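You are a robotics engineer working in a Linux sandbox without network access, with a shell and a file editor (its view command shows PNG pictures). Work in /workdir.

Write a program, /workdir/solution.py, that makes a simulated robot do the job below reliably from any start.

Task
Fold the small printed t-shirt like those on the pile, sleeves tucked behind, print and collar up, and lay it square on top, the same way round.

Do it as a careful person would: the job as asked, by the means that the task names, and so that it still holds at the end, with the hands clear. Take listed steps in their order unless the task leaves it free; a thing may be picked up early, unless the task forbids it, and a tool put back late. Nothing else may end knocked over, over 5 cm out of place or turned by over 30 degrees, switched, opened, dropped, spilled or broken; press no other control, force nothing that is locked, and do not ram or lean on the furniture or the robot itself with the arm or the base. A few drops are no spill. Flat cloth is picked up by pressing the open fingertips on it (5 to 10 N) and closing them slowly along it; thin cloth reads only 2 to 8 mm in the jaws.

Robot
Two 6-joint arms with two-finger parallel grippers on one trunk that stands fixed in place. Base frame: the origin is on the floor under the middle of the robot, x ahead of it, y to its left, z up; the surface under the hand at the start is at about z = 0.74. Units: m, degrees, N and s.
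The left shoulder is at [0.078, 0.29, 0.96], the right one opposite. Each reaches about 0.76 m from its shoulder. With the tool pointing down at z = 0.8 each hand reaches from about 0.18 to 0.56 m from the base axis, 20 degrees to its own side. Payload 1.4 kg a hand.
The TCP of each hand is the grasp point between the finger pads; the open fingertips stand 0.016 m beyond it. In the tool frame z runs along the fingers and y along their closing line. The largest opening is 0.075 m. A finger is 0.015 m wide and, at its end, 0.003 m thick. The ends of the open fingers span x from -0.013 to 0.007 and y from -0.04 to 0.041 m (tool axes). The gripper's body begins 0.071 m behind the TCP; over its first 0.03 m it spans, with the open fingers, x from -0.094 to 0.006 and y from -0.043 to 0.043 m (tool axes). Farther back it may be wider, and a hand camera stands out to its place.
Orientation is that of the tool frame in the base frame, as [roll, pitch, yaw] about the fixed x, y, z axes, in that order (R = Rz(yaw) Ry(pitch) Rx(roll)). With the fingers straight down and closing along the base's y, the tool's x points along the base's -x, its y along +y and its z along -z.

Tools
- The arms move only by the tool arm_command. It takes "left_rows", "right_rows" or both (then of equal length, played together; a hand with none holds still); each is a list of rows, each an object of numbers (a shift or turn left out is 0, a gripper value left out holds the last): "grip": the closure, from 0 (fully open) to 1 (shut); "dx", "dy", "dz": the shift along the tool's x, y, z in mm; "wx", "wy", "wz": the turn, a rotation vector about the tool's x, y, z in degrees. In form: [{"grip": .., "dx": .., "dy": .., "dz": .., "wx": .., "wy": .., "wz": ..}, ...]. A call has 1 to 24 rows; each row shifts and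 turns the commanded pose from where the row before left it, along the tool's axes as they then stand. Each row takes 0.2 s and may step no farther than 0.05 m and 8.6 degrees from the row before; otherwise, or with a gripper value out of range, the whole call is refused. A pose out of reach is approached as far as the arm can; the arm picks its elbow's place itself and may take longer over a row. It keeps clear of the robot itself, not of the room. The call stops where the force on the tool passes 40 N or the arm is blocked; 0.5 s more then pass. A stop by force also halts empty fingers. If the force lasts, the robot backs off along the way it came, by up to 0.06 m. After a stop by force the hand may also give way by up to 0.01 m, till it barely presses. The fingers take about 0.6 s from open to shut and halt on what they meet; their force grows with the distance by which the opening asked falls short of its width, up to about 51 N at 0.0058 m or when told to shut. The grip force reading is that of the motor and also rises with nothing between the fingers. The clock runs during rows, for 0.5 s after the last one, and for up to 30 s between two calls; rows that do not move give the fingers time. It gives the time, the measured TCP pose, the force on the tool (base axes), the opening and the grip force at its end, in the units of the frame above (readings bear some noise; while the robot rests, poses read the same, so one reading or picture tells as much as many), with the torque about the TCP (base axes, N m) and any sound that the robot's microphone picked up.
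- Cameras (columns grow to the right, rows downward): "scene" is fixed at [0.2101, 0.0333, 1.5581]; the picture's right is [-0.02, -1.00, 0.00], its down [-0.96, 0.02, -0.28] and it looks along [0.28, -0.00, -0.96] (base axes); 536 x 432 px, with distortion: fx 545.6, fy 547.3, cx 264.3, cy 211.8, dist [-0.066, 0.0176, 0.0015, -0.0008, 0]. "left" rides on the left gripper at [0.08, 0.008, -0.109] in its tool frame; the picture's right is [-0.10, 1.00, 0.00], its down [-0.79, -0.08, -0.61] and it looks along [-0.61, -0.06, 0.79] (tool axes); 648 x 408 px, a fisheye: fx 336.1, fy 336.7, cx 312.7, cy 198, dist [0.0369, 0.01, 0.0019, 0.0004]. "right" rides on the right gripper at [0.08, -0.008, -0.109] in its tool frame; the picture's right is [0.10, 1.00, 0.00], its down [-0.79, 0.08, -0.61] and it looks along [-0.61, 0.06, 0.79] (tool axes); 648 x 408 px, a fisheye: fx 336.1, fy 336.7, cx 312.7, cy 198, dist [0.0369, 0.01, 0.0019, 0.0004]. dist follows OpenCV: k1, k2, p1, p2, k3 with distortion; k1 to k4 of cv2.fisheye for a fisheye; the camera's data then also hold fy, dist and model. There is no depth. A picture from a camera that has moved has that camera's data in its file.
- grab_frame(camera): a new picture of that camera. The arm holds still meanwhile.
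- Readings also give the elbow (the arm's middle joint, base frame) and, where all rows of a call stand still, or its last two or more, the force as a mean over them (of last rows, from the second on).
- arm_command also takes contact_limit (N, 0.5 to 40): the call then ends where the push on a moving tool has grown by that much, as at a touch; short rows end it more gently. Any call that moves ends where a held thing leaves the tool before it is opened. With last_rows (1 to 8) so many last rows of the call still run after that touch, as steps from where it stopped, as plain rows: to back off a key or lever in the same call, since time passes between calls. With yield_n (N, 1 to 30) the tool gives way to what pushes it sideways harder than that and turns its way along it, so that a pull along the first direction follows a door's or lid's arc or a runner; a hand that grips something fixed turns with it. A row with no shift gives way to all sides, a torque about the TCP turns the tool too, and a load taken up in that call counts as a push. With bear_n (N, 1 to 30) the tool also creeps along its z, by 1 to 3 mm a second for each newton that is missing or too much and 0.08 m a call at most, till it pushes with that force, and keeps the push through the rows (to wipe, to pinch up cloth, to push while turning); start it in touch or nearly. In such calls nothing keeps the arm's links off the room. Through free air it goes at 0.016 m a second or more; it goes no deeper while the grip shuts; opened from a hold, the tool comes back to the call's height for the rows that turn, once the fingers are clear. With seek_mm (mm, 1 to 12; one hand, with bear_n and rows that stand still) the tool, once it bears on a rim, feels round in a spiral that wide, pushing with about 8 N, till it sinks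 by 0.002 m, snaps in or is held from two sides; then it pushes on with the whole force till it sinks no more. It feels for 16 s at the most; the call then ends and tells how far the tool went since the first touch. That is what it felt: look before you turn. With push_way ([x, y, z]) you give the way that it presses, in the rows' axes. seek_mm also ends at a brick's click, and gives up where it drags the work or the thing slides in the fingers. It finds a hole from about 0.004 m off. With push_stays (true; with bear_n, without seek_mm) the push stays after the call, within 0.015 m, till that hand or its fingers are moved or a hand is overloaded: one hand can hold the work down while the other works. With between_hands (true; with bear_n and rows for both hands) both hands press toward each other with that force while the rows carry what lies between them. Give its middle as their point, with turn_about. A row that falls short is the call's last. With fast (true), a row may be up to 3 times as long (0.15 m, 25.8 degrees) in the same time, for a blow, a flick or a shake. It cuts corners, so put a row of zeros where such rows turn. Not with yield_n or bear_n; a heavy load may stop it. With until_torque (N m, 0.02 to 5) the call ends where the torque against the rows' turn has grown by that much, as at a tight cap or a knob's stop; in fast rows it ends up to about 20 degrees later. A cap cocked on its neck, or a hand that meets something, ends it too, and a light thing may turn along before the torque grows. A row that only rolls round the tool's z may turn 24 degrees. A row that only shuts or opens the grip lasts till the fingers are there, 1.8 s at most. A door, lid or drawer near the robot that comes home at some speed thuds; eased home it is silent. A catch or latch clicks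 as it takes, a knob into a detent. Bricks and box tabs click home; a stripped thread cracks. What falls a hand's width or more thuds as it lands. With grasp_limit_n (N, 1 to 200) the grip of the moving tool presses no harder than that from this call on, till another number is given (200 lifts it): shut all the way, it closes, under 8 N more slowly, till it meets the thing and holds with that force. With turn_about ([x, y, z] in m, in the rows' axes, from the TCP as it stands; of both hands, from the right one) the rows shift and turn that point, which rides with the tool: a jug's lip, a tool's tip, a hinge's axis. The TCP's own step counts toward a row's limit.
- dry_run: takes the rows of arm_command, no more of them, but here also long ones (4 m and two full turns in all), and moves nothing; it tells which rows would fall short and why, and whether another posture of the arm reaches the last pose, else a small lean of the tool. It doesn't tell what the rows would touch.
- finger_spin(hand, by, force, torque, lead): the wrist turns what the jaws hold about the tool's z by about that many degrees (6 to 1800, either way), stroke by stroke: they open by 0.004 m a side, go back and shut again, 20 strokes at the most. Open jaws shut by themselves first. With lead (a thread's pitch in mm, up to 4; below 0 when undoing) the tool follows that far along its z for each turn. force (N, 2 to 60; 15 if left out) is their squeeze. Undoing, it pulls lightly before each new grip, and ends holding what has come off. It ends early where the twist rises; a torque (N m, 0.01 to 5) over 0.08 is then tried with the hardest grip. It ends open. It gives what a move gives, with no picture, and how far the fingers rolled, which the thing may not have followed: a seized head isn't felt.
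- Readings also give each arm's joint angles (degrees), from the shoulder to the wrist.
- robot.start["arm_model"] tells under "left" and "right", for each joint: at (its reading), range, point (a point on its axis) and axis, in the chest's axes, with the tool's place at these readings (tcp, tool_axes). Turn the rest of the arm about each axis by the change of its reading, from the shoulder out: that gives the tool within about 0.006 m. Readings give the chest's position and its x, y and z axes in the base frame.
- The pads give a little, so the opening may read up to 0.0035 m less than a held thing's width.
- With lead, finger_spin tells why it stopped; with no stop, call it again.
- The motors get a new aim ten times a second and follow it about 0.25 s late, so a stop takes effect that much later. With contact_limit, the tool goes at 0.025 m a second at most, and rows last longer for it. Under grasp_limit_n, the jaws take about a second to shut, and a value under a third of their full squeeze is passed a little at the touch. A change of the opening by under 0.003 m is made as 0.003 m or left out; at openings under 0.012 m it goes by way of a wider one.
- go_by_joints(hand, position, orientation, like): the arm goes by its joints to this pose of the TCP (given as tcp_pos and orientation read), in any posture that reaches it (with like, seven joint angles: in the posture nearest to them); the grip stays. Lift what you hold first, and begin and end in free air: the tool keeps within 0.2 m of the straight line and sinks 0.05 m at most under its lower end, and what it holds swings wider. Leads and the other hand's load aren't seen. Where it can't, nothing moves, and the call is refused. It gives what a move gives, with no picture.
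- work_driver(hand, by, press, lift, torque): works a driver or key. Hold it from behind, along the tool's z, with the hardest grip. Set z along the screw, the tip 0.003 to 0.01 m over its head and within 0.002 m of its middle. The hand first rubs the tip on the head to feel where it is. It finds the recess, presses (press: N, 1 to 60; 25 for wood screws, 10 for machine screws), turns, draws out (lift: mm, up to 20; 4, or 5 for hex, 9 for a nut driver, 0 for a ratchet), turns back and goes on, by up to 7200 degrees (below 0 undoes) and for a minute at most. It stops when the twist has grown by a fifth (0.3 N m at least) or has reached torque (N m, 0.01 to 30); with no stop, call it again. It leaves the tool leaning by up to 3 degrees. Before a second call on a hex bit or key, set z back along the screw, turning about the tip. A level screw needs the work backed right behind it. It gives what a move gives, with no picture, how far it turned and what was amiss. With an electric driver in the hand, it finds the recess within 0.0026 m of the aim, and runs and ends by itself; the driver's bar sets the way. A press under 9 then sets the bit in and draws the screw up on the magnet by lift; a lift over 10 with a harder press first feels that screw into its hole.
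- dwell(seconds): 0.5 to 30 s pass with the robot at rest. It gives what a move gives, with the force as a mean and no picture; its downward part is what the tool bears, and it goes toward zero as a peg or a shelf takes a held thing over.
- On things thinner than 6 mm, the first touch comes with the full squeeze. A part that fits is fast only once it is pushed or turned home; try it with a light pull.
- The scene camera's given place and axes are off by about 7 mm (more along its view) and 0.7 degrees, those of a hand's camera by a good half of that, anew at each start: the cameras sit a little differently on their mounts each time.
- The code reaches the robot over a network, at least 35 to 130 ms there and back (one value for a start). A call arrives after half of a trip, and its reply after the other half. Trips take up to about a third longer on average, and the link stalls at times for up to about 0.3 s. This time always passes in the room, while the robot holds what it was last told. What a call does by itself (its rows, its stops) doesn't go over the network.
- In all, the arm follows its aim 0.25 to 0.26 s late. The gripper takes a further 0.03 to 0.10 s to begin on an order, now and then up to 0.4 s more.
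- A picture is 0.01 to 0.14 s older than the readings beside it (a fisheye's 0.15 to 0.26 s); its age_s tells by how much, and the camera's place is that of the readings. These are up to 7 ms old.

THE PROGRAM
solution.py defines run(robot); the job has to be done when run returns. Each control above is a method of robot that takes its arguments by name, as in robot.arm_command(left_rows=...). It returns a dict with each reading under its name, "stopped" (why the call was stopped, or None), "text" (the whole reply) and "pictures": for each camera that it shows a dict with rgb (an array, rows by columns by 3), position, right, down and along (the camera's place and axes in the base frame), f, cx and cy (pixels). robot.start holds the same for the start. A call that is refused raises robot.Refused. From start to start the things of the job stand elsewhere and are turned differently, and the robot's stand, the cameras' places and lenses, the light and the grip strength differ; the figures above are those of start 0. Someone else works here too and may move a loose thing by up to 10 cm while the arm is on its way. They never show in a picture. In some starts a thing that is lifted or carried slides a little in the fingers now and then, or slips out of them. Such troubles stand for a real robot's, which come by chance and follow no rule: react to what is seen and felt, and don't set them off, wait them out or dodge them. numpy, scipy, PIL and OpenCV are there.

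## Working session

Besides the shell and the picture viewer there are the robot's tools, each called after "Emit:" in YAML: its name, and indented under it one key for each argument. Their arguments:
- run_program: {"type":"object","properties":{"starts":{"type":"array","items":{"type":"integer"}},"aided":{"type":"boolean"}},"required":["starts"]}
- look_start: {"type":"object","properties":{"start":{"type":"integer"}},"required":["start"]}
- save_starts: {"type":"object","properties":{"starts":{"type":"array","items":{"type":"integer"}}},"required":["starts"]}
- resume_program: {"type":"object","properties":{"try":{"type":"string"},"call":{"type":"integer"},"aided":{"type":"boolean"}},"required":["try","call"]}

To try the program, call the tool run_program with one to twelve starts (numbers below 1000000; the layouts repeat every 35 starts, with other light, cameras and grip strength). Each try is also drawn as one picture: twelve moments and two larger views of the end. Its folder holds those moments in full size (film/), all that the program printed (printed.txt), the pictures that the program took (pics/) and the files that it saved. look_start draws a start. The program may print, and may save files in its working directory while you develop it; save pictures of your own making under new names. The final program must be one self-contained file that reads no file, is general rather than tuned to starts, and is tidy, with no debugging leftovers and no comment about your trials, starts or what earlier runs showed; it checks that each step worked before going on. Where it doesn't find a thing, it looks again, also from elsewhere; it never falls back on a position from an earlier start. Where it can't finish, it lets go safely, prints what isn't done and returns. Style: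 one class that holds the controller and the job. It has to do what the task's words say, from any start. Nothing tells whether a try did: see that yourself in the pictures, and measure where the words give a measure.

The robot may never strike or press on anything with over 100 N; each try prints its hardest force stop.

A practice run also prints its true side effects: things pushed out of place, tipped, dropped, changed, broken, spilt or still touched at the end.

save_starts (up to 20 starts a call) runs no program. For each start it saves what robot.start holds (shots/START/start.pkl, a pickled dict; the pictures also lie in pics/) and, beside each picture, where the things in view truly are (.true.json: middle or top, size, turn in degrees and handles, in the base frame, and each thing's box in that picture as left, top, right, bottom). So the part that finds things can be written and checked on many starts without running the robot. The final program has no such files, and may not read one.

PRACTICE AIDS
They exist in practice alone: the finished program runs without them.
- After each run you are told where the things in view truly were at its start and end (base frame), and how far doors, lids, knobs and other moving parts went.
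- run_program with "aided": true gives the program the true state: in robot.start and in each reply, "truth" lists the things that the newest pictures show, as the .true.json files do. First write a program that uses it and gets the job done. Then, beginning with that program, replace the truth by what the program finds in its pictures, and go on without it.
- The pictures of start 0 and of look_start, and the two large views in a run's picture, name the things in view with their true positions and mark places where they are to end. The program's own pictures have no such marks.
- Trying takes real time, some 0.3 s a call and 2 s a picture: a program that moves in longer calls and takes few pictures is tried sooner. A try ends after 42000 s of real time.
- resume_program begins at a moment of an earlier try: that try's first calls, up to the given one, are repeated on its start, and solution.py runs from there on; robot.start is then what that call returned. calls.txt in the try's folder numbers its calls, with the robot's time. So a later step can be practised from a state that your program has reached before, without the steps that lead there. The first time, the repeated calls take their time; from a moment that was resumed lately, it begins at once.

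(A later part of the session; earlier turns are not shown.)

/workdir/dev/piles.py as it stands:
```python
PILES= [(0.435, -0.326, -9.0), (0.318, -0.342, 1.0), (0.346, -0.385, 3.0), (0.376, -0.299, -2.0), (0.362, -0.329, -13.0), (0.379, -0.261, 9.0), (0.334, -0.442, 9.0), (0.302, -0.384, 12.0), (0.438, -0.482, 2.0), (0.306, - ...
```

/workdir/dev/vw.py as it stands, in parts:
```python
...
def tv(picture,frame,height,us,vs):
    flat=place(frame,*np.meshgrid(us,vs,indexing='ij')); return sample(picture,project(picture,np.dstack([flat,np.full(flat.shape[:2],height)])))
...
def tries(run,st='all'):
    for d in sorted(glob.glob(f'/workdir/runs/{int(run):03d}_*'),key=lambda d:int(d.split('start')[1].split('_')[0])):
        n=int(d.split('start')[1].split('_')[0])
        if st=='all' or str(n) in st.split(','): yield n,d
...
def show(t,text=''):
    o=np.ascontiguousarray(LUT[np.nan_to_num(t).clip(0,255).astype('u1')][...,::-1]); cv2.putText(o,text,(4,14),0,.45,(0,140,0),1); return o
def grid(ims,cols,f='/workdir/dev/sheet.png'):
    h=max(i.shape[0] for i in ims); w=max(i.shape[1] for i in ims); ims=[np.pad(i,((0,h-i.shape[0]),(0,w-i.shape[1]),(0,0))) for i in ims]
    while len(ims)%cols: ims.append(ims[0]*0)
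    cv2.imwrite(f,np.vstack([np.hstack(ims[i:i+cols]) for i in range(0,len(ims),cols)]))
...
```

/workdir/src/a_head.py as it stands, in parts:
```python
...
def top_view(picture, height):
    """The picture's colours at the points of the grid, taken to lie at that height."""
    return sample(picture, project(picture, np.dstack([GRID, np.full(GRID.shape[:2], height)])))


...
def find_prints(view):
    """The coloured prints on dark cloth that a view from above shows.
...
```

```bash
cd /workdir && sed -n 602,1030p solution.py
```

```text
    # ---- Finding things ----

    def aside(self, *hands):
        """The point of a path at which these hands, or both, are open and out of the scene camera's view."""
        poses = {hand: ([0.3, 0.42 * SIDE[hand], 1.0], tool(10 * SIDE[hand])) for hand in hands or SIDE}
        return dict(poses, opening=OPEN)

    def survey(self):
        """Pictures of the table, first from above and then from the hands at one place after another."""
        yield self.look('scene')
        for hand in ('right', 'left'):
            for x, y in ((0.38, 0.38), (0.46, 0.25), (0.4, 0.53), (0.46, 0.05)):
                yield self.look_at(hand, np.array([x, y * SIDE[hand], TABLE]), 30 * SIDE[hand], -5, 0.37)
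            self.move(self.aside(hand))

    def find_shirt(self):
        """The frame of the flat shirt."""
        for picture in self.survey():
            score, frame = self.flat_fit(picture)
            if score > 0.6:
                self.expect(frame, TABLE, [0.03, 0.03, 5, 0.001])
                if self.align(picture, FLAT_HALF):
                    if picture['name'] in SIDE:
                        self.move(self.aside())
                    return self.errors[THING][:3].copy()
        raise Trouble('no flat shirt was found')

    def calibrate(self, shirt):
        """Measures the errors of arms and cameras against the flat shirt's outline. Gives its frame anew."""
        for hand, side in SIDE.items():
            fitted = 0
            for u, v, yaw, tilt, distance in ((0.2, 0.04, -20, -10, 0.36), (0.3, 0, 30, 22, 0.34),
                                              (0.36, 0, -10, 32, 0.34), (0.2, 0.02, -55, 8, 0.32),
                                              (0.25, -0.04, -90, 30, 0.33), (0.2, 0.08, -95, -15, 0.34),
                                              (0.12, 0.08, -30, -22, 0.3)):
                target = np.r_[place(shirt, u, v * side), TABLE]
                fitted += self.align(self.look_at(hand, target, yaw * side, tilt, distance), FLAT_HALF)
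            self.move(self.aside(hand))
            if fitted < 3:
                raise Trouble(f"the {hand} hand's camera doesn't make out the shirt")
        return self.errors[THING][:3].copy()

    def find_blind_cells(self, shirt):
        """Notes what is dark in the scene camera's view besides the flat shirt, so that it isn't taken for cloth."""
        light = self.even_view(self.look('scene'), TABLE + 0.006, place(shirt, 0.22)).max(-1)
        corners = (place(shirt, *whole(FLAT_HALF).T) - GRID[0, 0]) / CELL
        flat = cv2.fillPoly(np.zeros(light.shape, 'u1'), [np.int32(corners[:, ::-1].round())], 1)
        bare = ~ndimage.binary_dilation(flat, iterations=5) & (GRID[..., 0] > TABLE_EDGE + 0.013)
        self.blind = ndimage.binary_dilation(bare & (light < GREY / 2), iterations=2)

    def views_of(self, pile, top):
        """Pictures from over the pile, by the hand on its side."""
        hand = hand_for(pile)
        for yaw, v in ((70, 0.01), (20, 0), (-60, -0.01)):
            yield self.look_at(hand, np.r_[place(pile, 0, v * SIDE[hand]), top], yaw * SIDE[hand], -20, 0.28)
        self.move(self.aside())

    def measure_pile(self, pile, top):
        """Measures the frame and height of the pile's top shirt, which is about there. Tells whether it showed."""
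        fitted = 0
        for picture in self.views_of(pile, top):
            found = nearest_print(top_view(self.corrected(picture), top), pile)
            if found and not fitted:
                self.expect(found[0], top - FOLDED_THICKNESS / 2, [0.02, 0.02, 10, 0.015])
            if found or fitted:
                fitted += self.align(picture, FOLDED_HALF, thick=True)
        if fitted:
            self.pile, self.top = self.errors[THING][:3].copy(), self.errors[THING][3] + FOLDED_THICKNESS / 2
        return fitted > 0

    def find_pile(self, shirt):
        """Measures the pile where it last was, or else looks for a print other than that of the shirt."""
        if self.pile is not None and self.measure_pile(self.pile, self.top):
            return
        top = TABLE + 3 * FOLDED_THICKNESS
        for picture in self.survey():
            for mark, _ in find_prints(top_view(self.corrected(picture), top)):
                apart = np.linalg.norm(mark[:2] - place(shirt, PRINT_U)) > 0.15
                if apart and self.measure_pile(np.r_[mark[:2], 0], top):
                    return
        raise Trouble('no pile was found')

    def fold_line(self, side, u):
        """The v at which that side is folded under, so far up the shirt."""
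        return side * (FOLD_LINES[0 if side * self.pile[1] > 0 else 1] - TAPER * (u - CHEST_U))

    def find_tucked(self, shirt, side):
        """The frame of the shirt that is tucked under on that side, by that fold and the hem's other corner."""
        line = self.fold_line(side, PRINT_U) - 0.002 * side
        shirt, points, widths = self.along_edges(shirt, lambda right, left: (left if side > 0 else right) - line)
        if abs(np.median(widths[:8]) - HALF_WIDTH - abs(line)) > 0.05:
            raise Trouble("the shirt's first side isn't tucked under")
        outward = local(shirt, points) @ [-1, -side]
        corner = points[outward > outward.max() - 0.006].mean(0) + place(np.r_[0, 0, shirt[2]], -0.002, -0.002 * side)
        heading = heading_of(place(shirt, PRINT_U) - corner) - side * heading_of([PRINT_U, HALF_WIDTH])
        if abs(heading - shirt[2]) > 12:
            raise Trouble("the shirt's open side doesn't lie flat")
        return shifted(np.r_[place(shirt, PRINT_U), heading], -PRINT_U)

    def find_strip(self, shirt):
        """The frame of the strip that the shirt is with both sides tucked under."""
        shirt, _, widths = self.along_edges(shirt, lambda right, left: (right + left) / 2)
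        if abs(np.median(widths) - sum(FOLD_LINES)) > 0.045:
            raise Trouble("the shirt's second side isn't tucked under")
        return shirt

    def look_at_top(self):
        """The frame of the print on top of the pile, and the points (x, y) of the cloth round it."""
        height = self.top + FOLDED_THICKNESS
        views = [self.even_view(picture, height, self.pile[:2]) for picture in self.views_of(self.pile, height)]
        found = nearest_print(functools.reduce(filled, views), self.pile)
        if not found:
            raise Trouble('no print shows on top of the pile')
        core = beyond_edges(self.pile, GRID) < -0.01
        return found[0], GRID[dark_cloth(np.fmax.reduce(views), core, GRID[..., 0] > TABLE_EDGE + 0.04)]

    # ---- Handling cloth ----

    def reaching(self, hand, point, heading):
        """Tool axes for pressing on that point with the jaws across the heading, tilted as far as the reach needs."""
        tilt = np.interp(self.distance(hand, point), [0.44, 0.57, 0.65], [0, 30, 40])
        bearing = heading_of(point - self.arms[hand]['points'][0, :2])
        leeway = max(0, tilt - 20)
        return tool(heading + np.clip(bearing - heading, -leeway, leeway), tilt)

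    def above(self, spots, height, **more):
        """The point of a path that is so high over these spots {hand: (place on the table, tool axes)}."""
        return dict({hand: (np.r_[point, TABLE + height], axes) for hand, (point, axes) in spots.items()}, **more)

    def raised(self, height, **more):
        return dict({hand: (tip + height * UP, axes) for hand, (tip, axes) in self.goal.items()}, **more)

    def press_on(self, spots, opening, force):
        """Sets the open fingertips down on these spots."""
        self.move(self.above(spots, 0.06, opening=opening), self.above(spots, 0.02, step=0.02))
        with contextlib.suppress(Blocked):
            self.move(self.above(spots, 0, step=0.01))
        # The soft joints press by how far the command lies beyond the touch, which may have come early.
        for press in (force, 0.7 * force):
            touch = {hand: (np.r_[point, max(TABLE, self.true_chain(hand, self.joints(hand))[0][2] - 0.002)], axes)
                     for hand, (point, axes) in spots.items()}
            with contextlib.suppress(Blocked):
                return self.move(dict(touch, press=press, rows=2))
        raise Trouble("the fingertips don't get down on the cloth")

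    def holds(self, hand):
        return 0.001 < self.reading[hand + '_opening'] < 0.015

    def pinch(self, spots):
        """Pinches up the cloth on these spots, trying again where the jaws stay empty."""
        self.spots.update(spots)
        for force in (7, 9, 10):
            self.press_on(spots, 0.048, force)
            self.set_jaws(spots, 0, grasp_limit_n=45)
            spots = {hand: spot for hand, spot in spots.items() if not self.holds(hand)}
            if not spots:
                return
            self.set_jaws(spots, 0.02)
        raise Trouble('the jaws found no cloth')

    def carry(self, *path):
        self.move(*path)
        if not all(map(self.holds, SIDE)):
            raise Trouble('the cloth slipped from the jaws')

    def release(self):
        self.spots = {}
        self.set_jaws(SIDE, 0.022)
        self.move(self.raised(0.08), self.aside())

    def put_back(self):
        """Lays what the hands still hold down where they pinched it, and clears them."""
        if self.spots:
            height = max(self.goal[hand][0][2] for hand in self.spots) - TABLE
            with contextlib.suppress(Trouble):
                self.move(self.above(self.spots, height, step=0.03), self.above(self.spots, 0.02, step=0.02))
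        for _ in range(2):
            with contextlib.suppress(Trouble):
                return self.release()

    def pull_closer(self, shirt, by):
        """Slides the flat shirt by its hem toward the robot."""
        def spots(u, v):
            return {hand: (place(shirt, u, v * side), tool(shirt[2], -15)) for hand, side in SIDE.items()}

        end = spots(0.03 - by, 0.1)
        self.move(self.above(spots(0.03, 0.12), 0.14))
        self.press_on(spots(0.03, 0.1), OPEN, 4)
        self.move(self.above(end, 0, press=4, step=0.01), self.above(end, 0, rows=2))
        self.move(self.raised(0.1, step=0.03), self.aside())

    def tuck(self, shirt, end, side, lift, beyond):
        """Lifts the shirt by that side's fold line and lays it in the end frame with the side underneath.

        The far hand takes the shoulder, the other one the hem.
        """
        def on_line(frame, u, out=0.0):
            return place(frame, u, self.fold_line(side, u) + side * out)

        def hanging(frame, out, height, roll, step):
            point = {'step': step}
            for hand, u in along.items():
                tip = on_line(frame, u + (0.004 if hand == far else -0.004), out)
                lean = -side * inward * roll
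                if hand == near:
                    crowding = inward * (tip[1] - 0.003 * frame[2])
                    lean = max(lean, np.interp(crowding, [-0.14, -0.04, 0.07], [-35, 0, 38]))
                turned = spin(UP * np.radians(frame[2] - shirt[2])) @ spots[hand][1]
                point[hand] = (np.r_[tip, TABLE + height], leaned(turned, frame[2] + 90 * inward, lean))
            return point

        far, near, inward = self.far, OTHER[self.far], SIDE[self.far]
        along = {near: max(HEM_U, HEM_X - 0.015 - on_line(shirt, 0)[0]), far: SHOULDER_U}
        while self.distance(far, on_line(shirt, along[far])) > PINCH_REACH + 0.01:
            along[far] -= 0.005
            if along[far] < PRINT_U:
                raise Trouble("the shirt's shoulder is out of reach")
        hem, shoulder = (on_line(shirt, u) for u in along.values())
        spots = {near: (hem, tool(shirt[2], np.interp(hem[0], [0.22, 0.29], [-22, 0]))),
                 far: (shoulder, self.reaching(far, shoulder, shirt[2]))}
        over = {hand: (np.r_[point + 0.07 * SIDE[hand] * way(shirt[2] + 90), 0.88], axes)
                for hand, (point, axes) in spots.items()}
        lean = np.interp(hem[1] * inward, [-0.05, 0.08], [0, 38])
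        if lean > 8:
            # The near hand pinches first and leans out of the other arm's way.
            self.move({near: over[near]})
            self.pinch({near: spots[near]})
            self.move({near: (np.r_[hem, TABLE + 0.01], leaned(spots[near][1], shirt[2] + 90 * inward, lean)),
                       far: over[far]})
            self.pinch({far: spots[far]})
        else:
            self.move(over)
            self.pinch(spots)
        back = lift - 0.03
        high = hanging(end, -back, lift, 20, 0.035)
        self.carry(hanging(shirt, -0.025, 0.06, 6, 0.03),
                   hanging((shirt + end) / 2, -0.6 * back, 0.9 * lift, 14, 0.035), high, high)
        self.carry(hanging(end, 0.01 - back, lift - 0.025, 20, 0.02), hanging(end, -0.045, 0.075, 20, 0.022),
                   hanging(end, beyond - 0.012, 0.03, 20, 0.02), hanging(end, beyond, 0.018, 20, 0.02))
        self.release()

    def pinch_fold(self, strip):
        """Pinches all layers of the strip at both ends of its last fold. Gives how far from the middle."""
        spread, thin = dict.fromkeys(SIDE, FOLD_PINCH), list(SIDE)
        self.move(self.above({hand: self.fold_spot(hand, strip, FOLD_U, FOLD_PINCH + 0.04) for hand in SIDE}, 0.15))
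        for out in (0, 0.012, -0.008, 0.02):
            if out:
                self.set_jaws(thin, 0.022)
            spread.update(dict.fromkeys(thin, FOLD_PINCH + out))
            self.pinch({hand: self.fold_spot(hand, strip, FOLD_U, spread[hand]) for hand in thin})
            thin = [hand for hand in thin if self.reading[hand + '_opening'] < ALL_LAYERS]
            if not thin:
                break
        return spread

    def fold_spot(self, hand, frame, u, out, roll=0.0):
        """The place so far out on that hand's side of the frame, and tool axes that point inward and close along u."""
        tilt = FOLD_TILTS[hand != hand_for(self.pile)] + roll
        return place(frame, u, out * SIDE[hand]), tool(frame[2] - 90 * SIDE[hand], tilt)

    def lay_on(self, strip):
        """Lifts the strip by its middle, so that it hangs in two halves, and lays it on the pile."""
        def held(frame, u, height, step, rolls, **more):
            spots = {hand: self.fold_spot(hand, frame, u + lead[hand], spread[hand] + 0.003, rolls[hand])
                     for hand in SIDE}
            return self.above(spots, height, step=step, **more)

        spread, lead = self.pinch_fold(strip), dict.fromkeys(SIDE, 0.0)
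        near, level, edge = hand_for(self.pile), self.top - TABLE, FOLDED_LENGTH / 2
        rolls, hanging = {hand: FOLD_ROLLS[hand != near] for hand in SIDE}, level + UPPER_LENGTH
        # Too much roll buckles the collar: what the long reach adds to it, the hand next to the pile takes off.
        landing = held(self.pile, edge + 0.01, hanging, 0, rolls)
        added = sum(-SIDE[hand] * self.forced_turn(hand, *landing[hand])[:2] for hand in SIDE) @ way(self.pile[2])
        eased = dict(rolls, **{near: rolls[near] - EASING * max(0, np.degrees(added) - SPARE_ROLL)})
        lift = (held(strip, FOLD_U + 0.01, 0.12, 0.03, dict.fromkeys(SIDE, 0)),
                held(strip, FOLD_U + 0.02, hanging + 0.04, 0.04, eased))
        # A wrist that can't turn all the way with the shirt draws its corner back, and so is led ahead.
        laid = held(self.pile, -edge, level + 0.025, 0, rolls)
        lead = {hand: 0.016 * side * self.forced_turn(hand, *laid[hand])[2] for hand, side in SIDE.items()}
        self.carry(*lift, held(self.pile, edge + 0.01, hanging + 0.04, 0.035, eased),
                   held(self.pile, edge + 0.01, hanging + 0.035, 0.035, eased, rows=2))
        self.carry(held(self.pile, edge + 0.01, hanging, 0.02, eased),
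                   held(self.pile, 0.04 - edge, level + 0.035, 0.025, rolls),
                   held(self.pile, 0.02 - edge, level + 0.025, 0.02, rolls))
        self.release()

    def press_top(self, spots, force, stroke=(0, 0)):
        """Presses the open fingertips on the shirt at each spot (u, v) of the pile, and draws them along the stroke."""
        def at(spot, height, **more):
            tip = np.r_[place(self.pile, *spot), self.top + TOP_LEVEL + height]
            return dict({hand_for(self.pile): (tip, tool(self.pile[2]))}, **more)

        self.move(at((0, 0), 0.1, opening=0.045))
        for spot in spots:
            end = np.add(spot, stroke)
            try:
                self.move(at(spot, 0.05), at(spot, 0.006, step=0.025), at(spot, 0, press=force, rows=2),
                          at(end, 0, press=force, step=0.006, rows=0), at(end, 0.006, rows=2),
                          at(end, 0.055, step=0.03))
            except Blocked:
                self.move(self.raised(0.055, step=0.03))
        self.move(at((0, 0), 0.1))

    def slide_pile(self, forward, by):
        """Pushes the pile from its side, by so much toward its left and, as far as friction allows, forward."""
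        def at(v, z, **more):
            u = slant * (v - toward * FOLDED_WIDTH / 3) - 0.015
            return dict({hand: (np.r_[place(self.pile, u, v - toward * FOLDED_WIDTH / 2), z], axes)}, **more)

        hand, toward, slant = hand_for(self.pile), np.sign(by), np.clip(forward / by, -SLANT, SLANT)
        tilt, gap = (-12, 0.04) if toward == SIDE[hand] else (0, 0.02)
        axes, low, high = tool(self.pile[2] - 90 * toward, tilt), TABLE + 0.009, self.top + 0.13
        self.move(at(-toward * gap, high, opening=OPEN), at(-toward * gap, self.top + 0.04, step=0.03),
                  at(-toward * gap, low, step=0.015))
        self.move(at(by, low, step=0.008), at(by, low), at(by - toward * 0.012, low, step=0.01),
                  at(by - toward * 0.02, high, step=0.03))
        self.pile = shifted(self.pile, slant * by, by)

    def slide_needed(self):
        """The shift (u, v) that brings the pile's far edge within reach of both hands."""
        hand = OTHER[hand_for(self.pile)]
        forward = PILE_X - self.pile[0] if self.pile[0] > PILE_X + 0.02 else 0.0
        for by in np.arange(-forward / SLANT, 0.25, 0.005):
            farthest = place(self.pile, forward + FOLDED_LENGTH / 2 + 0.01, (FOLD_PINCH + by) * SIDE[hand])
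            if self.distance(hand, farthest) < CARRY_REACH:
                return (forward, by * SIDE[hand]) if by > 0.012 else (0.0, 0.0)
        raise Trouble('the pile is out of reach')

    # ---- The job ----

    def find_things(self):
        self.move(self.aside())
        shirt = self.calibrate(self.find_shirt())
        self.find_blind_cells(shirt)
        self.find_pile(shirt)

    def tuck_first_side(self):
        shirt = self.find_shirt()
        self.far = 'right' if place(shirt, 0.05)[1] > -0.012 else 'left'
        side = SIDE[self.far]
        line = self.fold_line(side, SHOULDER_U)
        for _ in range(3):
            excess = self.distance(self.far, place(shirt, SHOULDER_U, line)) - PINCH_REACH
            room = shirt[0] - HEM_X + 0.01
            if excess < 0.005 or room < 0.02:
                break
            self.pull_closer(shirt, min(1.15 * excess + 0.01, room))
            shirt = self.find_shirt()
        # The shirt is laid down turned toward the far hand's arm, which can then reach its other shoulder.
        end = np.array([HEM_X, side * max(-0.035, side * shirt[1] + 0.02), 20 * side])
        if side * self.pile[1] > 0:
            for pile, room in ((self.pile, 0.06), (shifted(self.pile, *self.slide_needed()), 0.04)):
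                gap = (side * local(end, place(pile, *whole(FOLDED_HALF).T))[:, 1]).min() - abs(line)
                end[1] -= side * max(0, room - gap)
        self.tuck(shirt, end, side, LIFTS[0], 0.0)
        self.shirt = self.find_tucked(end, side)

    def tuck_second_side(self):
        shirt = self.find_tucked(self.shirt, SIDE[self.far])
        self.tuck(shirt, shirt, -SIDE[self.far], LIFTS[1], 0.008)
        self.shirt = self.find_strip(shirt)

    def fold_onto_pile(self):
        """Folds the strip onto the pile, which is first brought within reach if need be."""
        self.find_pile(self.shirt)
        for _ in range(2):
            if any(self.slide_needed()):
                self.home = self.pile if self.home is None else self.home
                self.slide_pile(*self.slide_needed())
                self.find_pile(self.shirt)
        self.lay_on(self.find_strip(self.shirt))

    def straighten(self):
        """Strokes the upper half of the shirt on the pile sideways till its collar is in the middle."""
        for _ in range(2):
            off = local(self.pile, place(self.look_at_top()[0], *COLLAR))[1]
            if abs(off) < COLLAR_LEEWAY:
                return
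            v = np.clip(0.6 * off, -0.04, 0.04)
            self.press_top([(0.05, v)], STROKE_FORCE, (0.01, -np.clip(1.3 * off, -0.035, 0.035)))

    def pat_flat(self):
        self.press_top(itertools.product((-0.08, -0.037, 0.006, 0.05), (-0.045, 0.045)), PAT_FORCE)

    def check_shirt(self):
        mark, points = self.look_at_top()
        if np.abs(local(self.pile, mark)).max() > 0.03 or abs(local(self.pile, place(mark, *COLLAR))[1]) > 0.035:
            raise Trouble("the shirt doesn't lie square on the pile")
        if (beyond_edges(self.pile, points) > 0.025).sum() > 20:
            raise Trouble("the shirt reaches out over the pile's edge")

    def slide_pile_home(self):
        """Slides the pile back to where it stood, and follows it by the print on its top."""
        if self.home is None:
            return
        offset = self.look_at_top()[0][:2] - self.pile[:2]
        for _ in range(3):
            forward, by = local(self.pile, self.home)
            self.slide_pile(forward, by + np.copysign(0.006, by))
            self.pile[:2] = self.look_at_top()[0][:2] - offset
            if (np.abs(local(self.pile, self.home)) < [0.04, 0.025]).all():
                return
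        raise Trouble("the pile doesn't slide back")

    def attempt(self, step):
        """Does a step; where that goes wrong, lets go and does it once more. Tells whether it worked."""
        for _ in range(2):
            try:
                step()
                return True
            except Trouble as trouble:
                print(f"Trouble in '{title(step)}': {trouble}")
                self.put_back()
                # The hands take the second look at the table's near edge.
                self.blind |= GRID[..., 0] < HEM_X + 0.03
        return False

    def run(self):
        steps = [self.find_things, self.tuck_first_side, self.tuck_second_side, self.fold_onto_pile, self.straighten,
                 self.pat_flat, self.check_shirt]
        undone = list(itertools.dropwhile(self.attempt, steps))
        if not self.attempt(self.slide_pile_home):
            undone.append(self.slide_pile_home)
        print('Not done: ' + ', '.join(map(title, undone)) if undone else 'The shirt lies folded on the pile.')


def run(robot):
    ShirtFolder(robot).run()
```

```bash
cd /workdir && cat dev/vw.py dev/devsub.py dev/novars.py dev/rb.sh dev/mkres.py dev/res_head.py; head -50 dev/steps.py
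```

```text
# recorded views of a try, with the program's classes
import sys,glob,json,pickle,numpy as np,cv2,re,os
sys.path.insert(0,'/workdir/dev')
exec(''.join(open(f).read() for f in sorted(glob.glob('/workdir/src/[a-y]*.py'))))
exec(open('/workdir/dev/piles.py').read())
def tv(picture,frame,height,us,vs):
    flat=place(frame,*np.meshgrid(us,vs,indexing='ij')); return sample(picture,project(picture,np.dstack([flat,np.full(flat.shape[:2],height)])))
np.set_printoptions(precision=3,suppress=True,linewidth=220)
LUT=(255*(np.arange(256)/255)**0.5).astype('u1')
def tries(run,st='all'):
    for d in sorted(glob.glob(f'/workdir/runs/{int(run):03d}_*'),key=lambda d:int(d.split('start')[1].split('_')[0])):
        n=int(d.split('start')[1].split('_')[0])
        if st=='all' or str(n) in st.split(','): yield n,d
def views(d):
    V=[json.loads(l) for l in open(d+'/views.jsonl')]; fs=sorted(glob.glob(d+'/pics/*.png')); fs=[f for f in fs if not os.path.basename(f).startswith('000')]
    for v,f in zip(V,fs): assert f.endswith(v['name']+'.png'),(f,v['name']); v['file']=f
    return V[:len(fs)]
def pix(v,raw=False):
    p={k:(np.array(x) if isinstance(x,list) and k not in('truth',) else x) for k,x in (v['raw'] if raw else v).items()}
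    p['rgb']=cv2.imread(v['file'])[...,::-1].copy(); p['smooth']=cv2.GaussianBlur(p['rgb'].astype('f4'),(0,0),0.9); return p
def show(t,text=''):
    o=np.ascontiguousarray(LUT[np.nan_to_num(t).clip(0,255).astype('u1')][...,::-1]); cv2.putText(o,text,(4,14),0,.45,(0,140,0),1); return o
def grid(ims,cols,f='/workdir/dev/sheet.png'):
    h=max(i.shape[0] for i in ims); w=max(i.shape[1] for i in ims); ims=[np.pad(i,((0,h-i.shape[0]),(0,w-i.shape[1]),(0,0))) for i in ims]
    while len(ims)%cols: ims.append(ims[0]*0)
    cv2.imwrite(f,np.vstack([np.hstack(ims[i:i+cols]) for i in range(0,len(ims),cols)]))
class Stub:
    def __init__(s,n): s.start=pickle.load(open(f'/workdir/shots/{n%35}/start.pkl','rb'))


import os,sys,time,json,traceback
NO=int(os.getcwd().split('start')[-1].split('_')[0])
def note(*a):
    with open('log.txt','a') as f: print(*[np.round(x,4).tolist() if isinstance(x,(np.ndarray,float)) else x for x in a],file=f)
def caller():
    f=sys._getframe(2); o=[]
    while f and f.f_code.co_name!='run':
        if f.f_code.co_name not in('move','set_jaws','send','look','wrapped','carry'): o.append(f.f_code.co_name)
        f=f.f_back
    return o[0] if o else 'run'
class Dev(ShirtFolder):
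    t0=time.time()
    def send(s,rows,**k):
        try: super().send(rows,**k)
        finally: s.record(rows,k,caller())
    def record(s,rows,k,tag):
        R=s.reading
        if 'grasp_limit_n' in k: tag='close'
        o=f"{tag:10s} t={R['time']} r={time.time()-s.t0:.0f} n{len(rows)}"
        for h in SIDE:
            p=s.true_chain(h,s.joints(h))[0]
            o+=" | %.3f %.3f %.3f e(%d %d %d) Fz%.0f o%.1f"%(*p,*np.round((p-s.goal[h][0])*1000),R[h+'_force'][2],1000*R[h+'_opening'])
        extra=[l for l in R['text'].split('\n') if l and not l.startswith(('left_','right_','time','chest','left joints','right joints','stops so'))]
        if extra: o+='\n      ! '+' | '.join(extra).replace('out of reach, approached as far as the arm can','OOR')[:260]
        note(o)
        with open('rec.jsonl','a') as f: print(json.dumps(dict(tag=tag,t=R['time'],**{h:dict(q=R[h+'_joint angles'],F=R[h+'_force'],g=s.goal[h][0].tolist()) for h in SIDE})),file=f)
    widths=np.zeros(1)
    def along_edges(s,*a):
        r=super().along_edges(*a); s.widths=r[2]; return r
    def look_at_top(s):
        m,p=super().look_at_top(); note('>> inspect',np.r_[local(s.pile,m),m[2]-s.pile[2],beyond_edges(s.pile,p).max(initial=0),local(s.pile,place(m,*COLLAR))[1]]); return m,p
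    def topz(s,tag):
        T=[t for t in s.robot.grab_frame(camera='right').get('truth',[]) if t['name'].startswith('small')]
        with open('views.jsonl','a') as f: print(json.dumps(dict(tag='topz',name='right',truth=T)),file=f)
        if T: note('TOP',tag,round(1000*(T[0]['top_z']-0.802)),round(1000*(T[0]['centre'][2]-0.802)))
    def put_back(s):
        note('SAY put_back',traceback.format_exc()[-200:].replace('\n',' ')); super().put_back()
    npic=0
    def look(s,camera):
        g=s.robot.grab_frame; out={}
        class Tap:
            def grab_frame(_,camera): out.update(g(camera=camera)); return out
        rob,s.robot=s.robot,Tap()
        try: p=super().look(camera)
        finally: s.robot=rob
        c=s.corrected(p); s.npic+=1; tag=caller()
        if tag=='look_at': tag=sys._getframe(2).f_code.co_name
        with open('views.jsonl','a') as f: print(json.dumps(dict(tag=tag,name=camera,sum=int(p['rgb'].sum()),raw={k:np.asarray(v).tolist() for k,v in p.items() if k not in('rgb','smooth')},errors=s.errors.tolist(),truth=[t for t in out.get('truth',[]) if t['name'].startswith(('small','folded'))],**{k:np.asarray(c[k]).tolist() for k in('position','right','down','along','f','fy','cx','cy','dist','model')})),file=f)
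        return p
    def align(s,*a,**k):
        r=super().align(*a,**k); note('   align',r,s.errors[THING]); return r
def logged(name):
    f=getattr(Dev,name)
    def wrapped(s,*a,**k):
        r=f(s,*a,**k); note(">>",name,*(r if isinstance(r,tuple) else [s.pile,s.top] if 'pile' in name else [r,np.round(s.widths[::3]*1000)] if 'strip' in name else [r])); return r
    setattr(Dev,name,wrapped)
for n in [n for n in vars(ShirtFolder) if n.startswith(('find_','calibrate','measure_')) and n!='find_things']: logged(n)
def run(robot):
    globals().update(VARS.get(NO,{})); note(VARS.get(NO,{}))
    try: globals().get('JOB',Dev.run)(Dev(robot))
    except Exception: note(traceback.format_exc()); print(traceback.format_exc()[-300:])
VARS={}
#!/bin/bash
cd /workdir; cat dev/states.py dev/res_head.py $1 > /tmp/resvars.py; dev/build.sh /tmp/resvars.py; python3 -m py_compile solution.py
# states after the lay-on of earlier tries, for resumed runs
exec(open('/workdir/dev/vw.py').read())
S={}
for a in sys.argv[1:]:
    run,n=a.split(':')
    for n,d in tries(run,n):
        V=views(d); log=open(d+'/log.txt').read().split('\n'); k=max(i for i,l in enumerate(log) if l.startswith('lay_on'))
        l=[l for l in log[:k] if l.startswith('>> find_pile')][-1][13:].rsplit(' ',1)
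        t=[x for x in log[k:] if x.startswith('release')][1].split('t=')[1].split()[0]
        call=[c.split()[0] for c in open(d+'/calls.txt') if len(c.split())>1 and c.split()[1]==t][0]
        S[n]=dict(pile=eval(l[0]),top=float(l[1]),errors=np.round([v for v in V if v['tag']=='cloth_near'][-1]['errors'],6).tolist())
        print(os.path.basename(d),call,l)
m=Stub(0).start; print(m['arm_model']['left']['at'],Stub(5).start['arm_model']['left']['at'],m['chest position'],Stub(5).start['chest position'])
open('/workdir/dev/states.py','w').write('STATES='+repr(S)+'\nMODEL='+repr(json.loads(json.dumps(m['arm_model'],default=lambda a:a.tolist())))+'\n')
VARS={}
def truth(s,tag):
    T=s.robot.grab_frame(camera='right').get('truth',[]); S=[t for t in T if t['name'].startswith('small')]
    with open('views.jsonl','a') as f: print(json.dumps(dict(tag='topz',name='right',truth=[t for t in T if t['name'].startswith(('small','folded'))])),file=f)
    P=[p for p in T if p['name'].startswith('folded') and p['centre'][2]>0.785]
    if not S: return
    t=S[0]; F=np.r_[P[0]['centre'][:2],P[0]['yaw']+90] if P else s.pile; L=lambda p:np.round(1000*local(F,np.array(p))).astype(int).tolist()
    m=f"{tag:8s} top {round(1000*(t['top_z']-0.802))} mid {L(t['centre'])} {round(1000*(t['centre'][2]-0.802))} neck {L(t['neck'])} {round(1000*(t['neck'][2]-0.802))} corners {sorted(L(t['corners']))} hem {L(t['own_corners'][:2])} pile {np.round(local(s.pile,F)*1000)}"
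    note('TR',m); print(m)
def stroke(s,u,v,du,dv,yaw=0,opening=0.045,level=0.016,press=2):
    h=hand_for(s.pile)
    def at(u,v,height,**more): return dict({h:(np.r_[place(s.pile,u,v),s.top+height],tool(s.pile[2]+yaw))},**more)
    s.move(at(u,v,0.1,opening=opening),at(u,v,0.065))
    with contextlib.suppress(Blocked): s.move(at(u,v,level+0.008,step=0.025),at(u,v,level,press=press,rows=2))
    s.move(at(u+du,v+dv,level,press=press,step=0.006),at(u+du,v+dv,level+0.008,rows=2),at(u+du,v+dv,0.1,step=0.03))
    truth(s,'stroke')
def restore(s):
    S=STATES[NO]; s.errors=np.array(S['errors']); s.pile=np.array(S['pile']); s.top=S['top']
    R=s.reading; s.start_from_reading(SIDE)
    for h in SIDE: s.reading=s.robot.go_by_joints(hand=h,position=list(R[h+'_tcp_pos']),orientation=list(R[h+'_orientation']),like=list(R[h+'_joint angles']))
def run(robot):
    robot.start.setdefault('arm_model',MODEL)
    try:
        s=Dev(robot); restore(s); JOB(s)
    except Exception: note(traceback.format_exc()); print(traceback.format_exc()[-300:])
import sys,glob,cv2,json,numpy as np,os
sys.path.insert(0,'/workdir/dev'); import geo,lay
A=sys.argv; sys.argv=['',0,'','']; import tops
# steps.py run starts|all [res] [ncols]: every right-camera picture rectified on the pile, scene pictures on the table (after 'scene' flag)
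run=int(A[1]); st=A[2]; res=float(A[3]) if len(A)>3 else 0.0013; mode=A[4] if len(A)>4 else 'right'
lut=(255*(np.arange(256)/255)**0.5).astype('u1'); rows=[]; L=lay.layouts()
for d in sorted(glob.glob(f'runs/{run:03d}_*'),key=lambda d:int(d.split('start')[1].split('_')[0])):
    n=d.split('start')[1]
    if st!='all' and n not in st.split(','): continue
    x,y,_=L[int(n.split('_')[0])%35][1][0]['centre']; ims=[]
    for f in sorted(glob.glob(d+'/pics/*.png'))[3:]:
        if f.endswith('_right.png'): o=geo.top(tops.load(f),0.815,x-0.17,x+0.17,y-0.19,y+0.19,res)
        elif f.endswith('_scene.png') and mode=='both': o=geo.top(tops.load(f),0.755,0.24,0.58,-0.19,0.19,res)
        else: continue
        o=cv2.resize(lut[o],(int(.38/res),int(.34/res))); cv2.putText(o,n+':'+os.path.basename(f)[:3],(4,14),0,0.45,(0,160,0),1); ims.append(o)
    if ims: rows.append(np.hstack(ims))
W=max(r.shape[1] for r in rows); out=[]; cur=[]
for r in rows:
    if cur and sum(c.shape[1] for c in cur)+r.shape[1]>max(W,1900): out.append(np.hstack(cur)); cur=[]
    cur.append(r)
out.append(np.hstack(cur)); W=max(r.shape[1] for r in out)
cv2.imwrite('dev/sheet.png',np.vstack([np.pad(r,((0,0),(0,W-r.shape[1]),(0,0))) for r in out]))
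```

```bash
cd /workdir && cat > dev/evo.py <<'EOF'
# evo.py run starts: strip's neck in the scene view, then the hand views after the lay-on
exec(open('/workdir/dev/vw.py').read())
def load(f):
    p=json.load(open(f)); p.update({k:np.array(p[k],float) for k in('position','right','down','along')})
    p['rgb']=cv2.imread(f[:-4]+'png')[...,::-1].copy(); p['smooth']=p['rgb'].astype('f4'); p['name']='scene'; return p
rows=[]
for n,d in tries(sys.argv[1],sys.argv[2]):
    sc=sorted(glob.glob(d+'/pics/*_scene.json'))[-1]
    p=load(sc); marks=find_prints(top_view(p,0.75)); marks=[m for m,_ in marks]; m=max(marks,key=lambda m:m[1])
    ims=[show(tv(p,m,0.75,np.arange(0.15,-0.1,-0.0008),np.arange(0.125,-0.125,-0.0008)),f'{n} strip')]
    fs=[f for f in sorted(glob.glob(d+'/pics/*_right.json')) if os.path.basename(f)>os.path.basename(sc)]
    for k in range(0,len(fs),3):
        p=load(fs[k+1]); mk=find_prints(top_view(p,0.818))
        if not mk: continue
        m=mk[0][0]
        ims.append(show(tv(p,m,0.818,np.arange(0.15,-0.1,-0.0008),np.arange(0.125,-0.125,-0.0008)),os.path.basename(fs[k+1])[:3]))
    ims=ims[:4] if len(ims)<=4 else ims[:3]+ims[-1:]
    rows+=ims+[ims[0]*0]*(4-len(ims))
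grid(rows,4)
EOF
python3 dev/evo.py 34 579,580,592,585,593
```

```text
(no output)
```

View /workdir/dev/sheet.png

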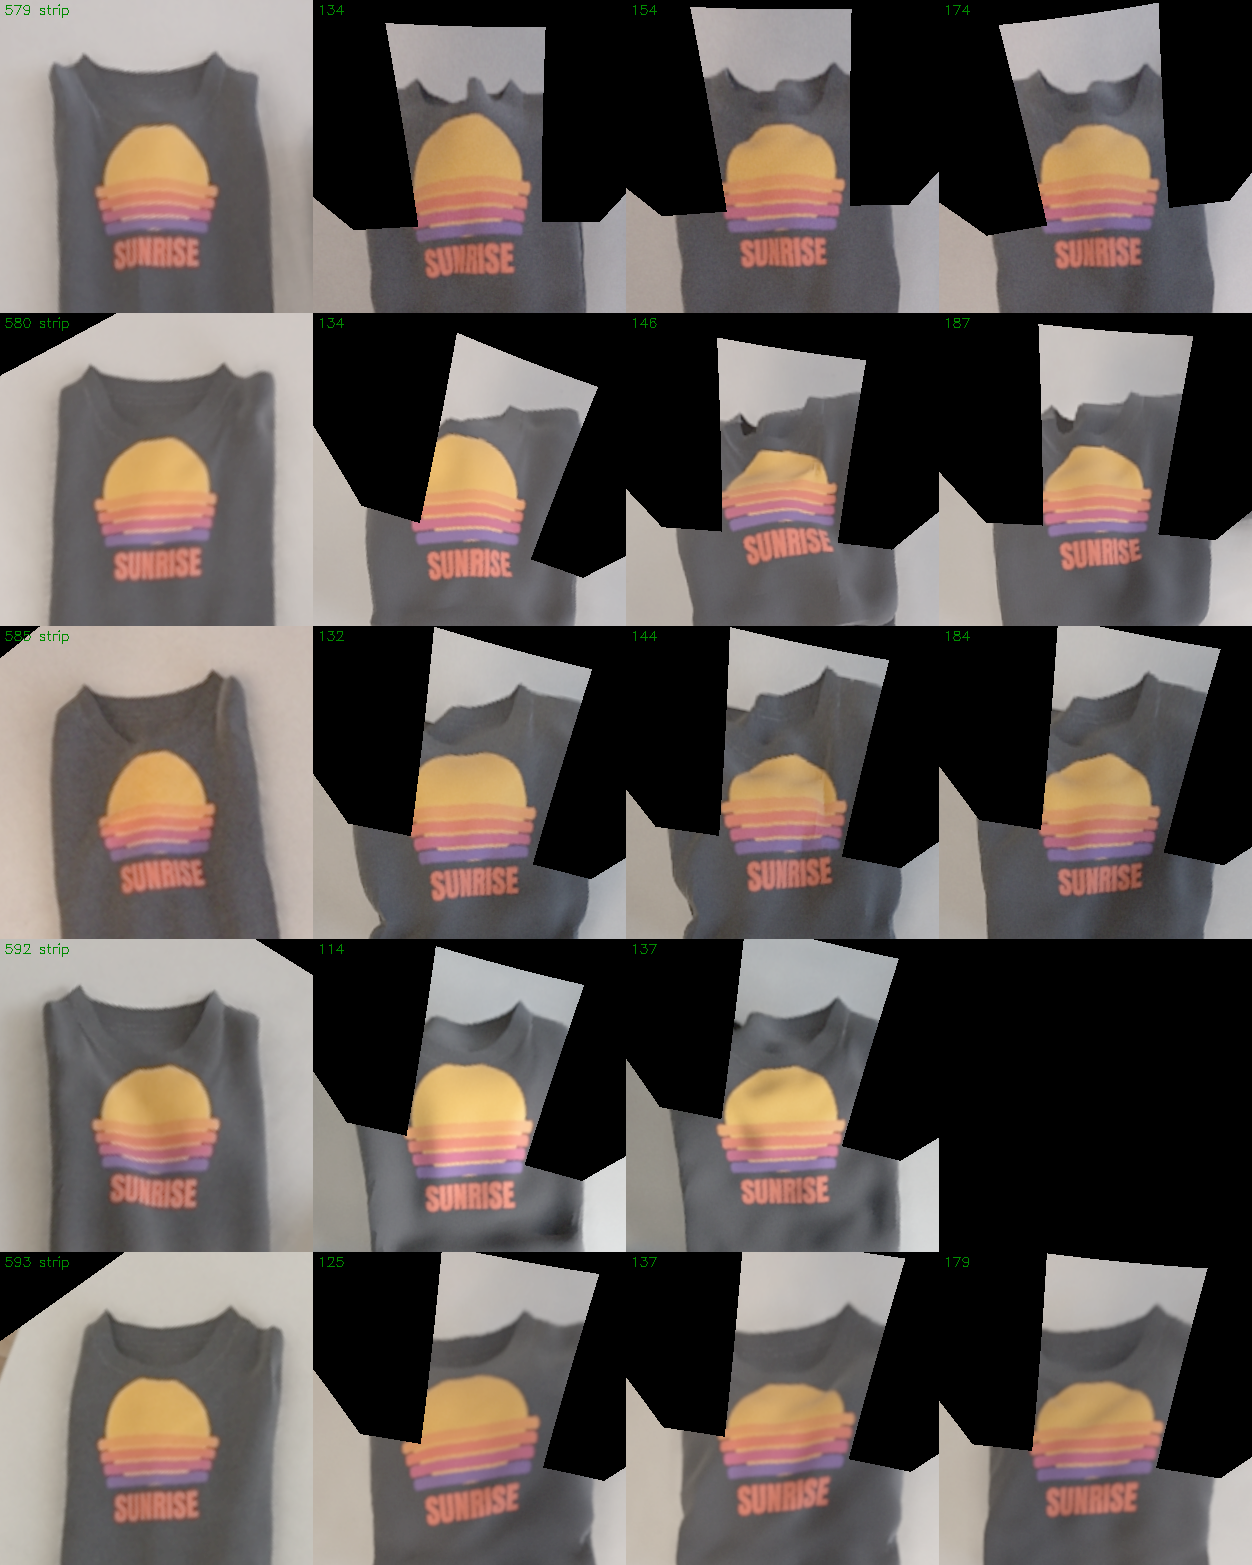

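```bash
cd /workdir && for f in dev/r1.py dev/r2.py dev/v[1-7].py; do echo "== $f"; cat $f | cut -c1-260; done | head -150; ls runs | sed 's/_start.*//' | uniq -c | tr '\n' ' '; ls runs | grep -v '^[0-9]*_start[0-9]*$' | head -40
```

```text
== dev/r1.py
def JOB(s):
    m,p=s.look_at_top(); print('mark',np.round(local(s.pile,m)*1000),round(m[2]-s.pile[2])); truth(s,'laid')
    v=local(s.pile,m)[1]; d=-np.sign(v)
    stroke(s,0.06,v+0.02*d,0.006,0.025*d)
    m,p=s.look_at_top(); print('mark',np.round(local(s.pile,m)*1000),round(m[2]-s.pile[2]))
    s.pat_flat(); truth(s,'patted')
    m,p=s.look_at_top(); print('mark',np.round(local(s.pile,m)*1000),round(m[2]-s.pile[2]))
== dev/r2.py
def look(s):
    m,p=s.look_at_top(); print('mark',np.round(local(s.pile,m)*1000),round(m[2]-s.pile[2])); return m
def JOB(s):
    stroke(s,0.04,-0.04,0.035,0.025,opening=0.06)
    look(s)
    stroke(s,0.05,-0.02,0.02,0.015,opening=0.06)
    look(s)
== dev/v1.py
def JOB(s):
    s.move(s.aside()); shirt=s.calibrate(s.find_shirt()); pile,top=s.find_pile(shirt); home=pile
    if NO in (17,2):
        R=tool(pile[2]-90); f=lambda v,z,**k:dict(right=(np.r_[place(pile,0,v),z],R),**k)
        s.move(f(0,top+0.08),f(0,top+0.02,step=0.02),f(0,top,step=0.008),f(0,top,press=4 if NO==2 else 12,rows=3))
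        s.move(f(0.05,top,press=4 if NO==2 else 12,step=0.008),f(0.05,top,rows=2),f(0.05,top+0.1)); by=0.05
    else: by=0.1 if NO in(8,14,10,20) else 0.06; s.slide_pile(pile,top,by)
    pile,top=s.measure_pile(shifted(pile,0,by),top)
    s.slide_pile(pile,top,local(pile,home)[1]); s.measure_pile(home,top); s.move(s.aside())
VARS={}
== dev/v2.py
def V(vh,vs,f,t=38): return dict(HEM_PINCH=(0.022,vh),SHOULDER_PINCH=(0.4,vs),FOLD_PINCH=f,CARRY_TILT=t)
VARS={27:V(.075,.075,.05),13:V(.075,.075,.05),4:V(.07,.07,.04),17:V(.07,.07,.04),3:V(.062,.068,.036),12:V(.062,.068,.036),
      31:V(.07,.07,.055),30:V(.07,.07,.055,60),16:V(.07,.07,.04,60),5:V(.07,.07,.04,60),1:V(.07,.07,.055,60),14:V(.07,.07,.045)}
== dev/v3.py
def topz(s,tag):
    T=[t for t in s.robot.grab_frame(camera='right').get('truth',[]) if t['name'].startswith('small')]
    s.npic+=1
    with open('views.jsonl','a') as f: print(json.dumps(dict(tag='topz',name='right',truth=T)),file=f)
    if T: note('TOP',tag,round(1000*(T[0]['top_z']-0.802)),round(1000*(T[0]['centre'][2]-0.802)),np.round(1000*local(s.pile,np.array(T[0]['corners']))).astype(int).tolist())
def JOB(s):
    s.attempt(s.get_ready)
    shirt,far=s.attempt(s.tuck_first_side)
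    strip=s.attempt(s.tuck_second_side,shirt,far)
    s.attempt(s.fold_onto_pile,strip)
    s.inspect()
    def at(u,v,z,yaw,**m): return dict({'right':(np.r_[place(s.pile,u,v),s.top+z],tool(s.pile[2]+yaw,0))},**m)
    s.move(at(0,0,0.1,0,opening=OPEN)); topz(s,'before')
    if MODE=='pat':
        for u in (0.05,-0.01,-0.07):
            for v in (-0.035,0.035):
                s.move(at(u,v,0.06,0),at(u,v,0.02,0,step=0.02),at(u,v,0.012,0,press=5,rows=2),at(u,v,0.02,0,rows=2),at(u,v,0.07,0,step=0.03))
            topz(s,'pat')
    if MODE=='spread':
        for u in (-0.06,0.0,0.05):
            s.move(at(u,0,0.06,0,opening=0.045),at(u,0,0.02,0,step=0.02),at(u,0,0.018,0,press=1.5,rows=2))
            s.set_jaws(['right'],OPEN)
            s.move(at(u,0,0.03,0,rows=2),at(u,0,0.07,0,step=0.03))
            topz(s,'spread')
    s.move(s.raised(0.04),s.aside())
    s.inspect()
    s.attempt(s.slide_pile_home)
MODE='pat'
VARS={n:{'MODE':'spread'} for n in (22,24,26,32,1,4)}
== dev/v4.py
def JOB(s):
    s.move(s.aside()); shirt=s.calibrate(s.find_shirt())
    note('ERR',np.round(np.degrees(s.errors[ERRORS['right']][:6]),1),np.round(1000*s.errors[ERRORS['right']][6:9]))
    b=s.arms['right']['points'][0,:2]
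    def st(tag):
        R=s.reading; h='right'; tip,ax,_=s.true_chain(h,s.joints(h))
        note('ST',tag,'plan',np.round(np.degrees(s.posture[h]),1),'is',np.round(np.degrees(s.joints(h)),1),'lag',np.round(1000*(s.commanded[h][0]-R['right_tcp_pos'])),'model',np.round(1000*(s.chain(h,s.joints(h))[0]-s.chain(h,s.joints(h))[1]@TIP-R['right_tcp_p
    for d in (0.6,0.625,0.64,0.655):
        p=b+d*way(29); spots={'right':(p,s.reaching('right',p,-14))}
        try:
            s.move(s.above(spots,0.1,opening=0.048)); st('over')
            s.move(s.above(spots,0.02,step=0.02)); st('20')
            s.move(s.above(spots,0,step=0.008)); st('0')
            if d>0.63:
                s.look_at('left',np.r_[p-0.05*way(10),0.77],-50,45,0.25)
            s.move(s.above(spots,0,press=7,rows=3)); st('press')
        except Trouble as e: st('stop')
        s.move(s.above(spots,0.05)); s.move(s.aside('left'))
    s.move(s.aside())
VARS={}
== dev/v5.py
VARS={n:{'PAT_LEVEL':0.018,'PAT_FORCE':2} for n in (19,16,27,31,24,6)}
== dev/v6.py
VARS={}
for n in (0,19,22,8,13,26): VARS[n]={'FOLD_ROLLS':(18,30)}
for n in (35,54,57,43,48,61): VARS[n]={'SPREAD':(0.065,0.02)}
== dev/v7.py
VARS={n:{'EASE':2.0} for n in (57,127,35,54)}
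      1 002       1 004       1 005       4 006      12 007       3 008       8 009       6 010      11 011      12 012      12 013       8 014      12 015      12 016      12 017      12 018      12 019       1 020      12 021      12 022       1 025       1 026       1 027      12 028      12 029      12 030      12 031       6 032      12 033      12 034 
```

```bash
cd /workdir && cat runs/034_start580/calls.txt | sed -n 115,150p | cut -c1-160; ls -la --time-style=full-iso runs/034_start570 runs/034_start593 runs/033_start524 | head -40; cat dev/tr.py dev/tr2.py | head -60
```

```text
115 225.7 s arm_command
116 225.8 s grab_frame
117 228.8 s arm_command
118 228.9 s grab_frame
119 232.7 s arm_command
120 232.8 s grab_frame
121 236.0 s arm_command
122 238.5 s arm_command
123 241.3 s arm_command
124 244.2 s arm_command
125 247.1 s arm_command
126 250.0 s arm_command
127 252.9 s arm_command
128 255.8 s arm_command
129 258.7 s arm_command
130 261.6 s arm_command
131 262.7 s arm_command
132 266.2 s arm_command
133 266.3 s grab_frame
134 269.3 s arm_command
135 269.5 s grab_frame
136 273.2 s arm_command
137 273.4 s grab_frame
138 276.6 s arm_command
139 279.8 s arm_command
140 279.9 s grab_frame
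141 282.9 s arm_command
142 283.1 s grab_frame
143 286.9 s arm_command
144 287.0 s grab_frame
145 290.1 s arm_command
146 293.6 s arm_command
147 296.6 s arm_command
148 301.2 s arm_command
149 305.5 s arm_command
150 308.8 s arm_command
runs/033_start524:
total 1092
drwxr-xr-x   4 agent agent    4096 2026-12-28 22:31:26.313593500 +0000 .
drwxr-xr-x 247 agent agent   12288 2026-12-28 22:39:58.593570494 +0000 ..
-rw-r--r--   1 agent agent    2628 1970-01-01 00:00:00.000000000 +0000 calls.txt
drwxr-xr-x   2 agent agent    4096 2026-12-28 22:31:26.293593501 +0000 film
-rw-r--r--   1 agent agent 1026254 1970-01-01 00:00:00.000000000 +0000 film.png
drwxr-xr-x   2 agent agent    4096 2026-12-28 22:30:49.170039522 +0000 pics
-rw-r--r--   1 agent agent      35 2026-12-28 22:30:56.505594839 +0000 printed.txt
-rw-r--r--   1 agent agent   55060 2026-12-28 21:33:20.824993973 +0000 solution.py

runs/034_start570:
total 1100
drwxr-xr-x   4 agent agent    4096 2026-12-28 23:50:07.633381471 +0000 .
drwxr-xr-x 247 agent agent   12288 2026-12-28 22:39:58.593570494 +0000 ..
-rw-r--r--   1 agent agent    3665 1970-01-01 00:00:00.000000000 +0000 calls.txt
drwxr-xr-x   2 agent agent    4096 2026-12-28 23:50:07.597381472 +0000 film
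-rw-r--r--   1 agent agent 1035243 1970-01-01 00:00:00.000000000 +0000 film.png
drwxr-xr-x   2 agent agent    4096 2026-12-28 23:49:31.873196784 +0000 pics
-rw-r--r--   1 agent agent      35 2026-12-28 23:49:38.113382797 +0000 printed.txt
-rw-r--r--   1 agent agent   55060 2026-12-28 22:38:27.361928227 +0000 solution.py

runs/034_start593:
total 1144
drwxr-xr-x   4 agent agent    4096 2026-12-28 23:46:29.801391253 +0000 .
drwxr-xr-x 247 agent agent   12288 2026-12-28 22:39:58.593570494 +0000 ..
-rw-r--r--   1 agent agent    3358 1970-01-01 00:00:00.000000000 +0000 calls.txt
drwxr-xr-x   2 agent agent    4096 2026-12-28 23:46:29.749391256 +0000 film
-rw-r--r--   1 agent agent 1080560 1970-01-01 00:00:00.000000000 +0000 film.png
drwxr-xr-x   2 agent agent    4096 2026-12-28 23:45:55.145161515 +0000 pics
-rw-r--r--   1 agent agent      35 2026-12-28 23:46:01.537392523 +0000 printed.txt
-rw-r--r--   1 agent agent   55060 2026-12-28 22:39:30.713387822 +0000 solution.py
# truth of the cloth at each scene look, in the frame of the strip / the pile
exec(open('/workdir/dev/vw.py').read())
for n,d in tries(*sys.argv[1:3]):
    V=views(d); o='%3d'%n; L=open(d+'/log.txt').read()
    g=lambda v:[t for t in v['truth'] if t['name'].startswith('small')]
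    m=re.findall(r'>> find_strip (\[.*?\])',L)
    if not m: continue
    F=np.array(eval(m[-1])); f=lambda F,t:' '.join('(%d %d)'%tuple(1000*local(F,np.array(p))) for p in t['own_corners']+[t['neck']])
    t=g([v for v in V if v['tag']=='cloth_near'][-1])
    if t: o+=' strip '+f(F,t[0])
    P=[t for v in V for t in v['truth'] if t['name'].startswith('folded') and t['centre'][2]>0.785]; t=g(V[-1])
    if t and P: o+=' | laid '+f(np.r_[P[-1]['centre'][:2],P[-1]['yaw']+90],t[0])+' top %.0f open %.2f'%(1000*(t[0]['top_z']-0.802),t[0]['lies_open']); o+=' C '+' '.join('(%d %d)'%tuple(1000*local(np.r_[P[-1]['centre'][:2],P[-1]['yaw']+90],np.array(p))) for p in t[0]['corners']) if len(sys.argv)>3 else ''
    print(o)
# hem corners after each tuck, in the shirt's own frame (v), and the pinch at the half fold
exec(open('/workdir/dev/vw.py').read())
for n,d in tries(*sys.argv[1:3]):
    V=[v for v in views(d) if v['tag']=='cloth_near']; o='%3d'%n; L=open(d+'/log.txt').read()
    g=lambda v:[t for t in v['truth'] if t['name'].startswith('small')]
    m=re.findall(r'>> find_tucked (\[.*?\])',L); m2=re.findall(r'>> find_strip (\[.*?\])',L)
    f=lambda F,t:' '.join('(%d %d)'%tuple(1000*local(F,np.array(p))) for p in t['own_corners']+[t['neck']])+' top %.0f'%(1000*(t['top_z']-0.74))
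    if m and g(V[0]): o+=' one '+f(np.array(eval(m[0])),g(V[0])[0])
    if m2 and g(V[-1]): o+=' | two '+f(shifted(np.array(eval(m2[0])),-0.218),g(V[-1])[0])
    print(o)
```

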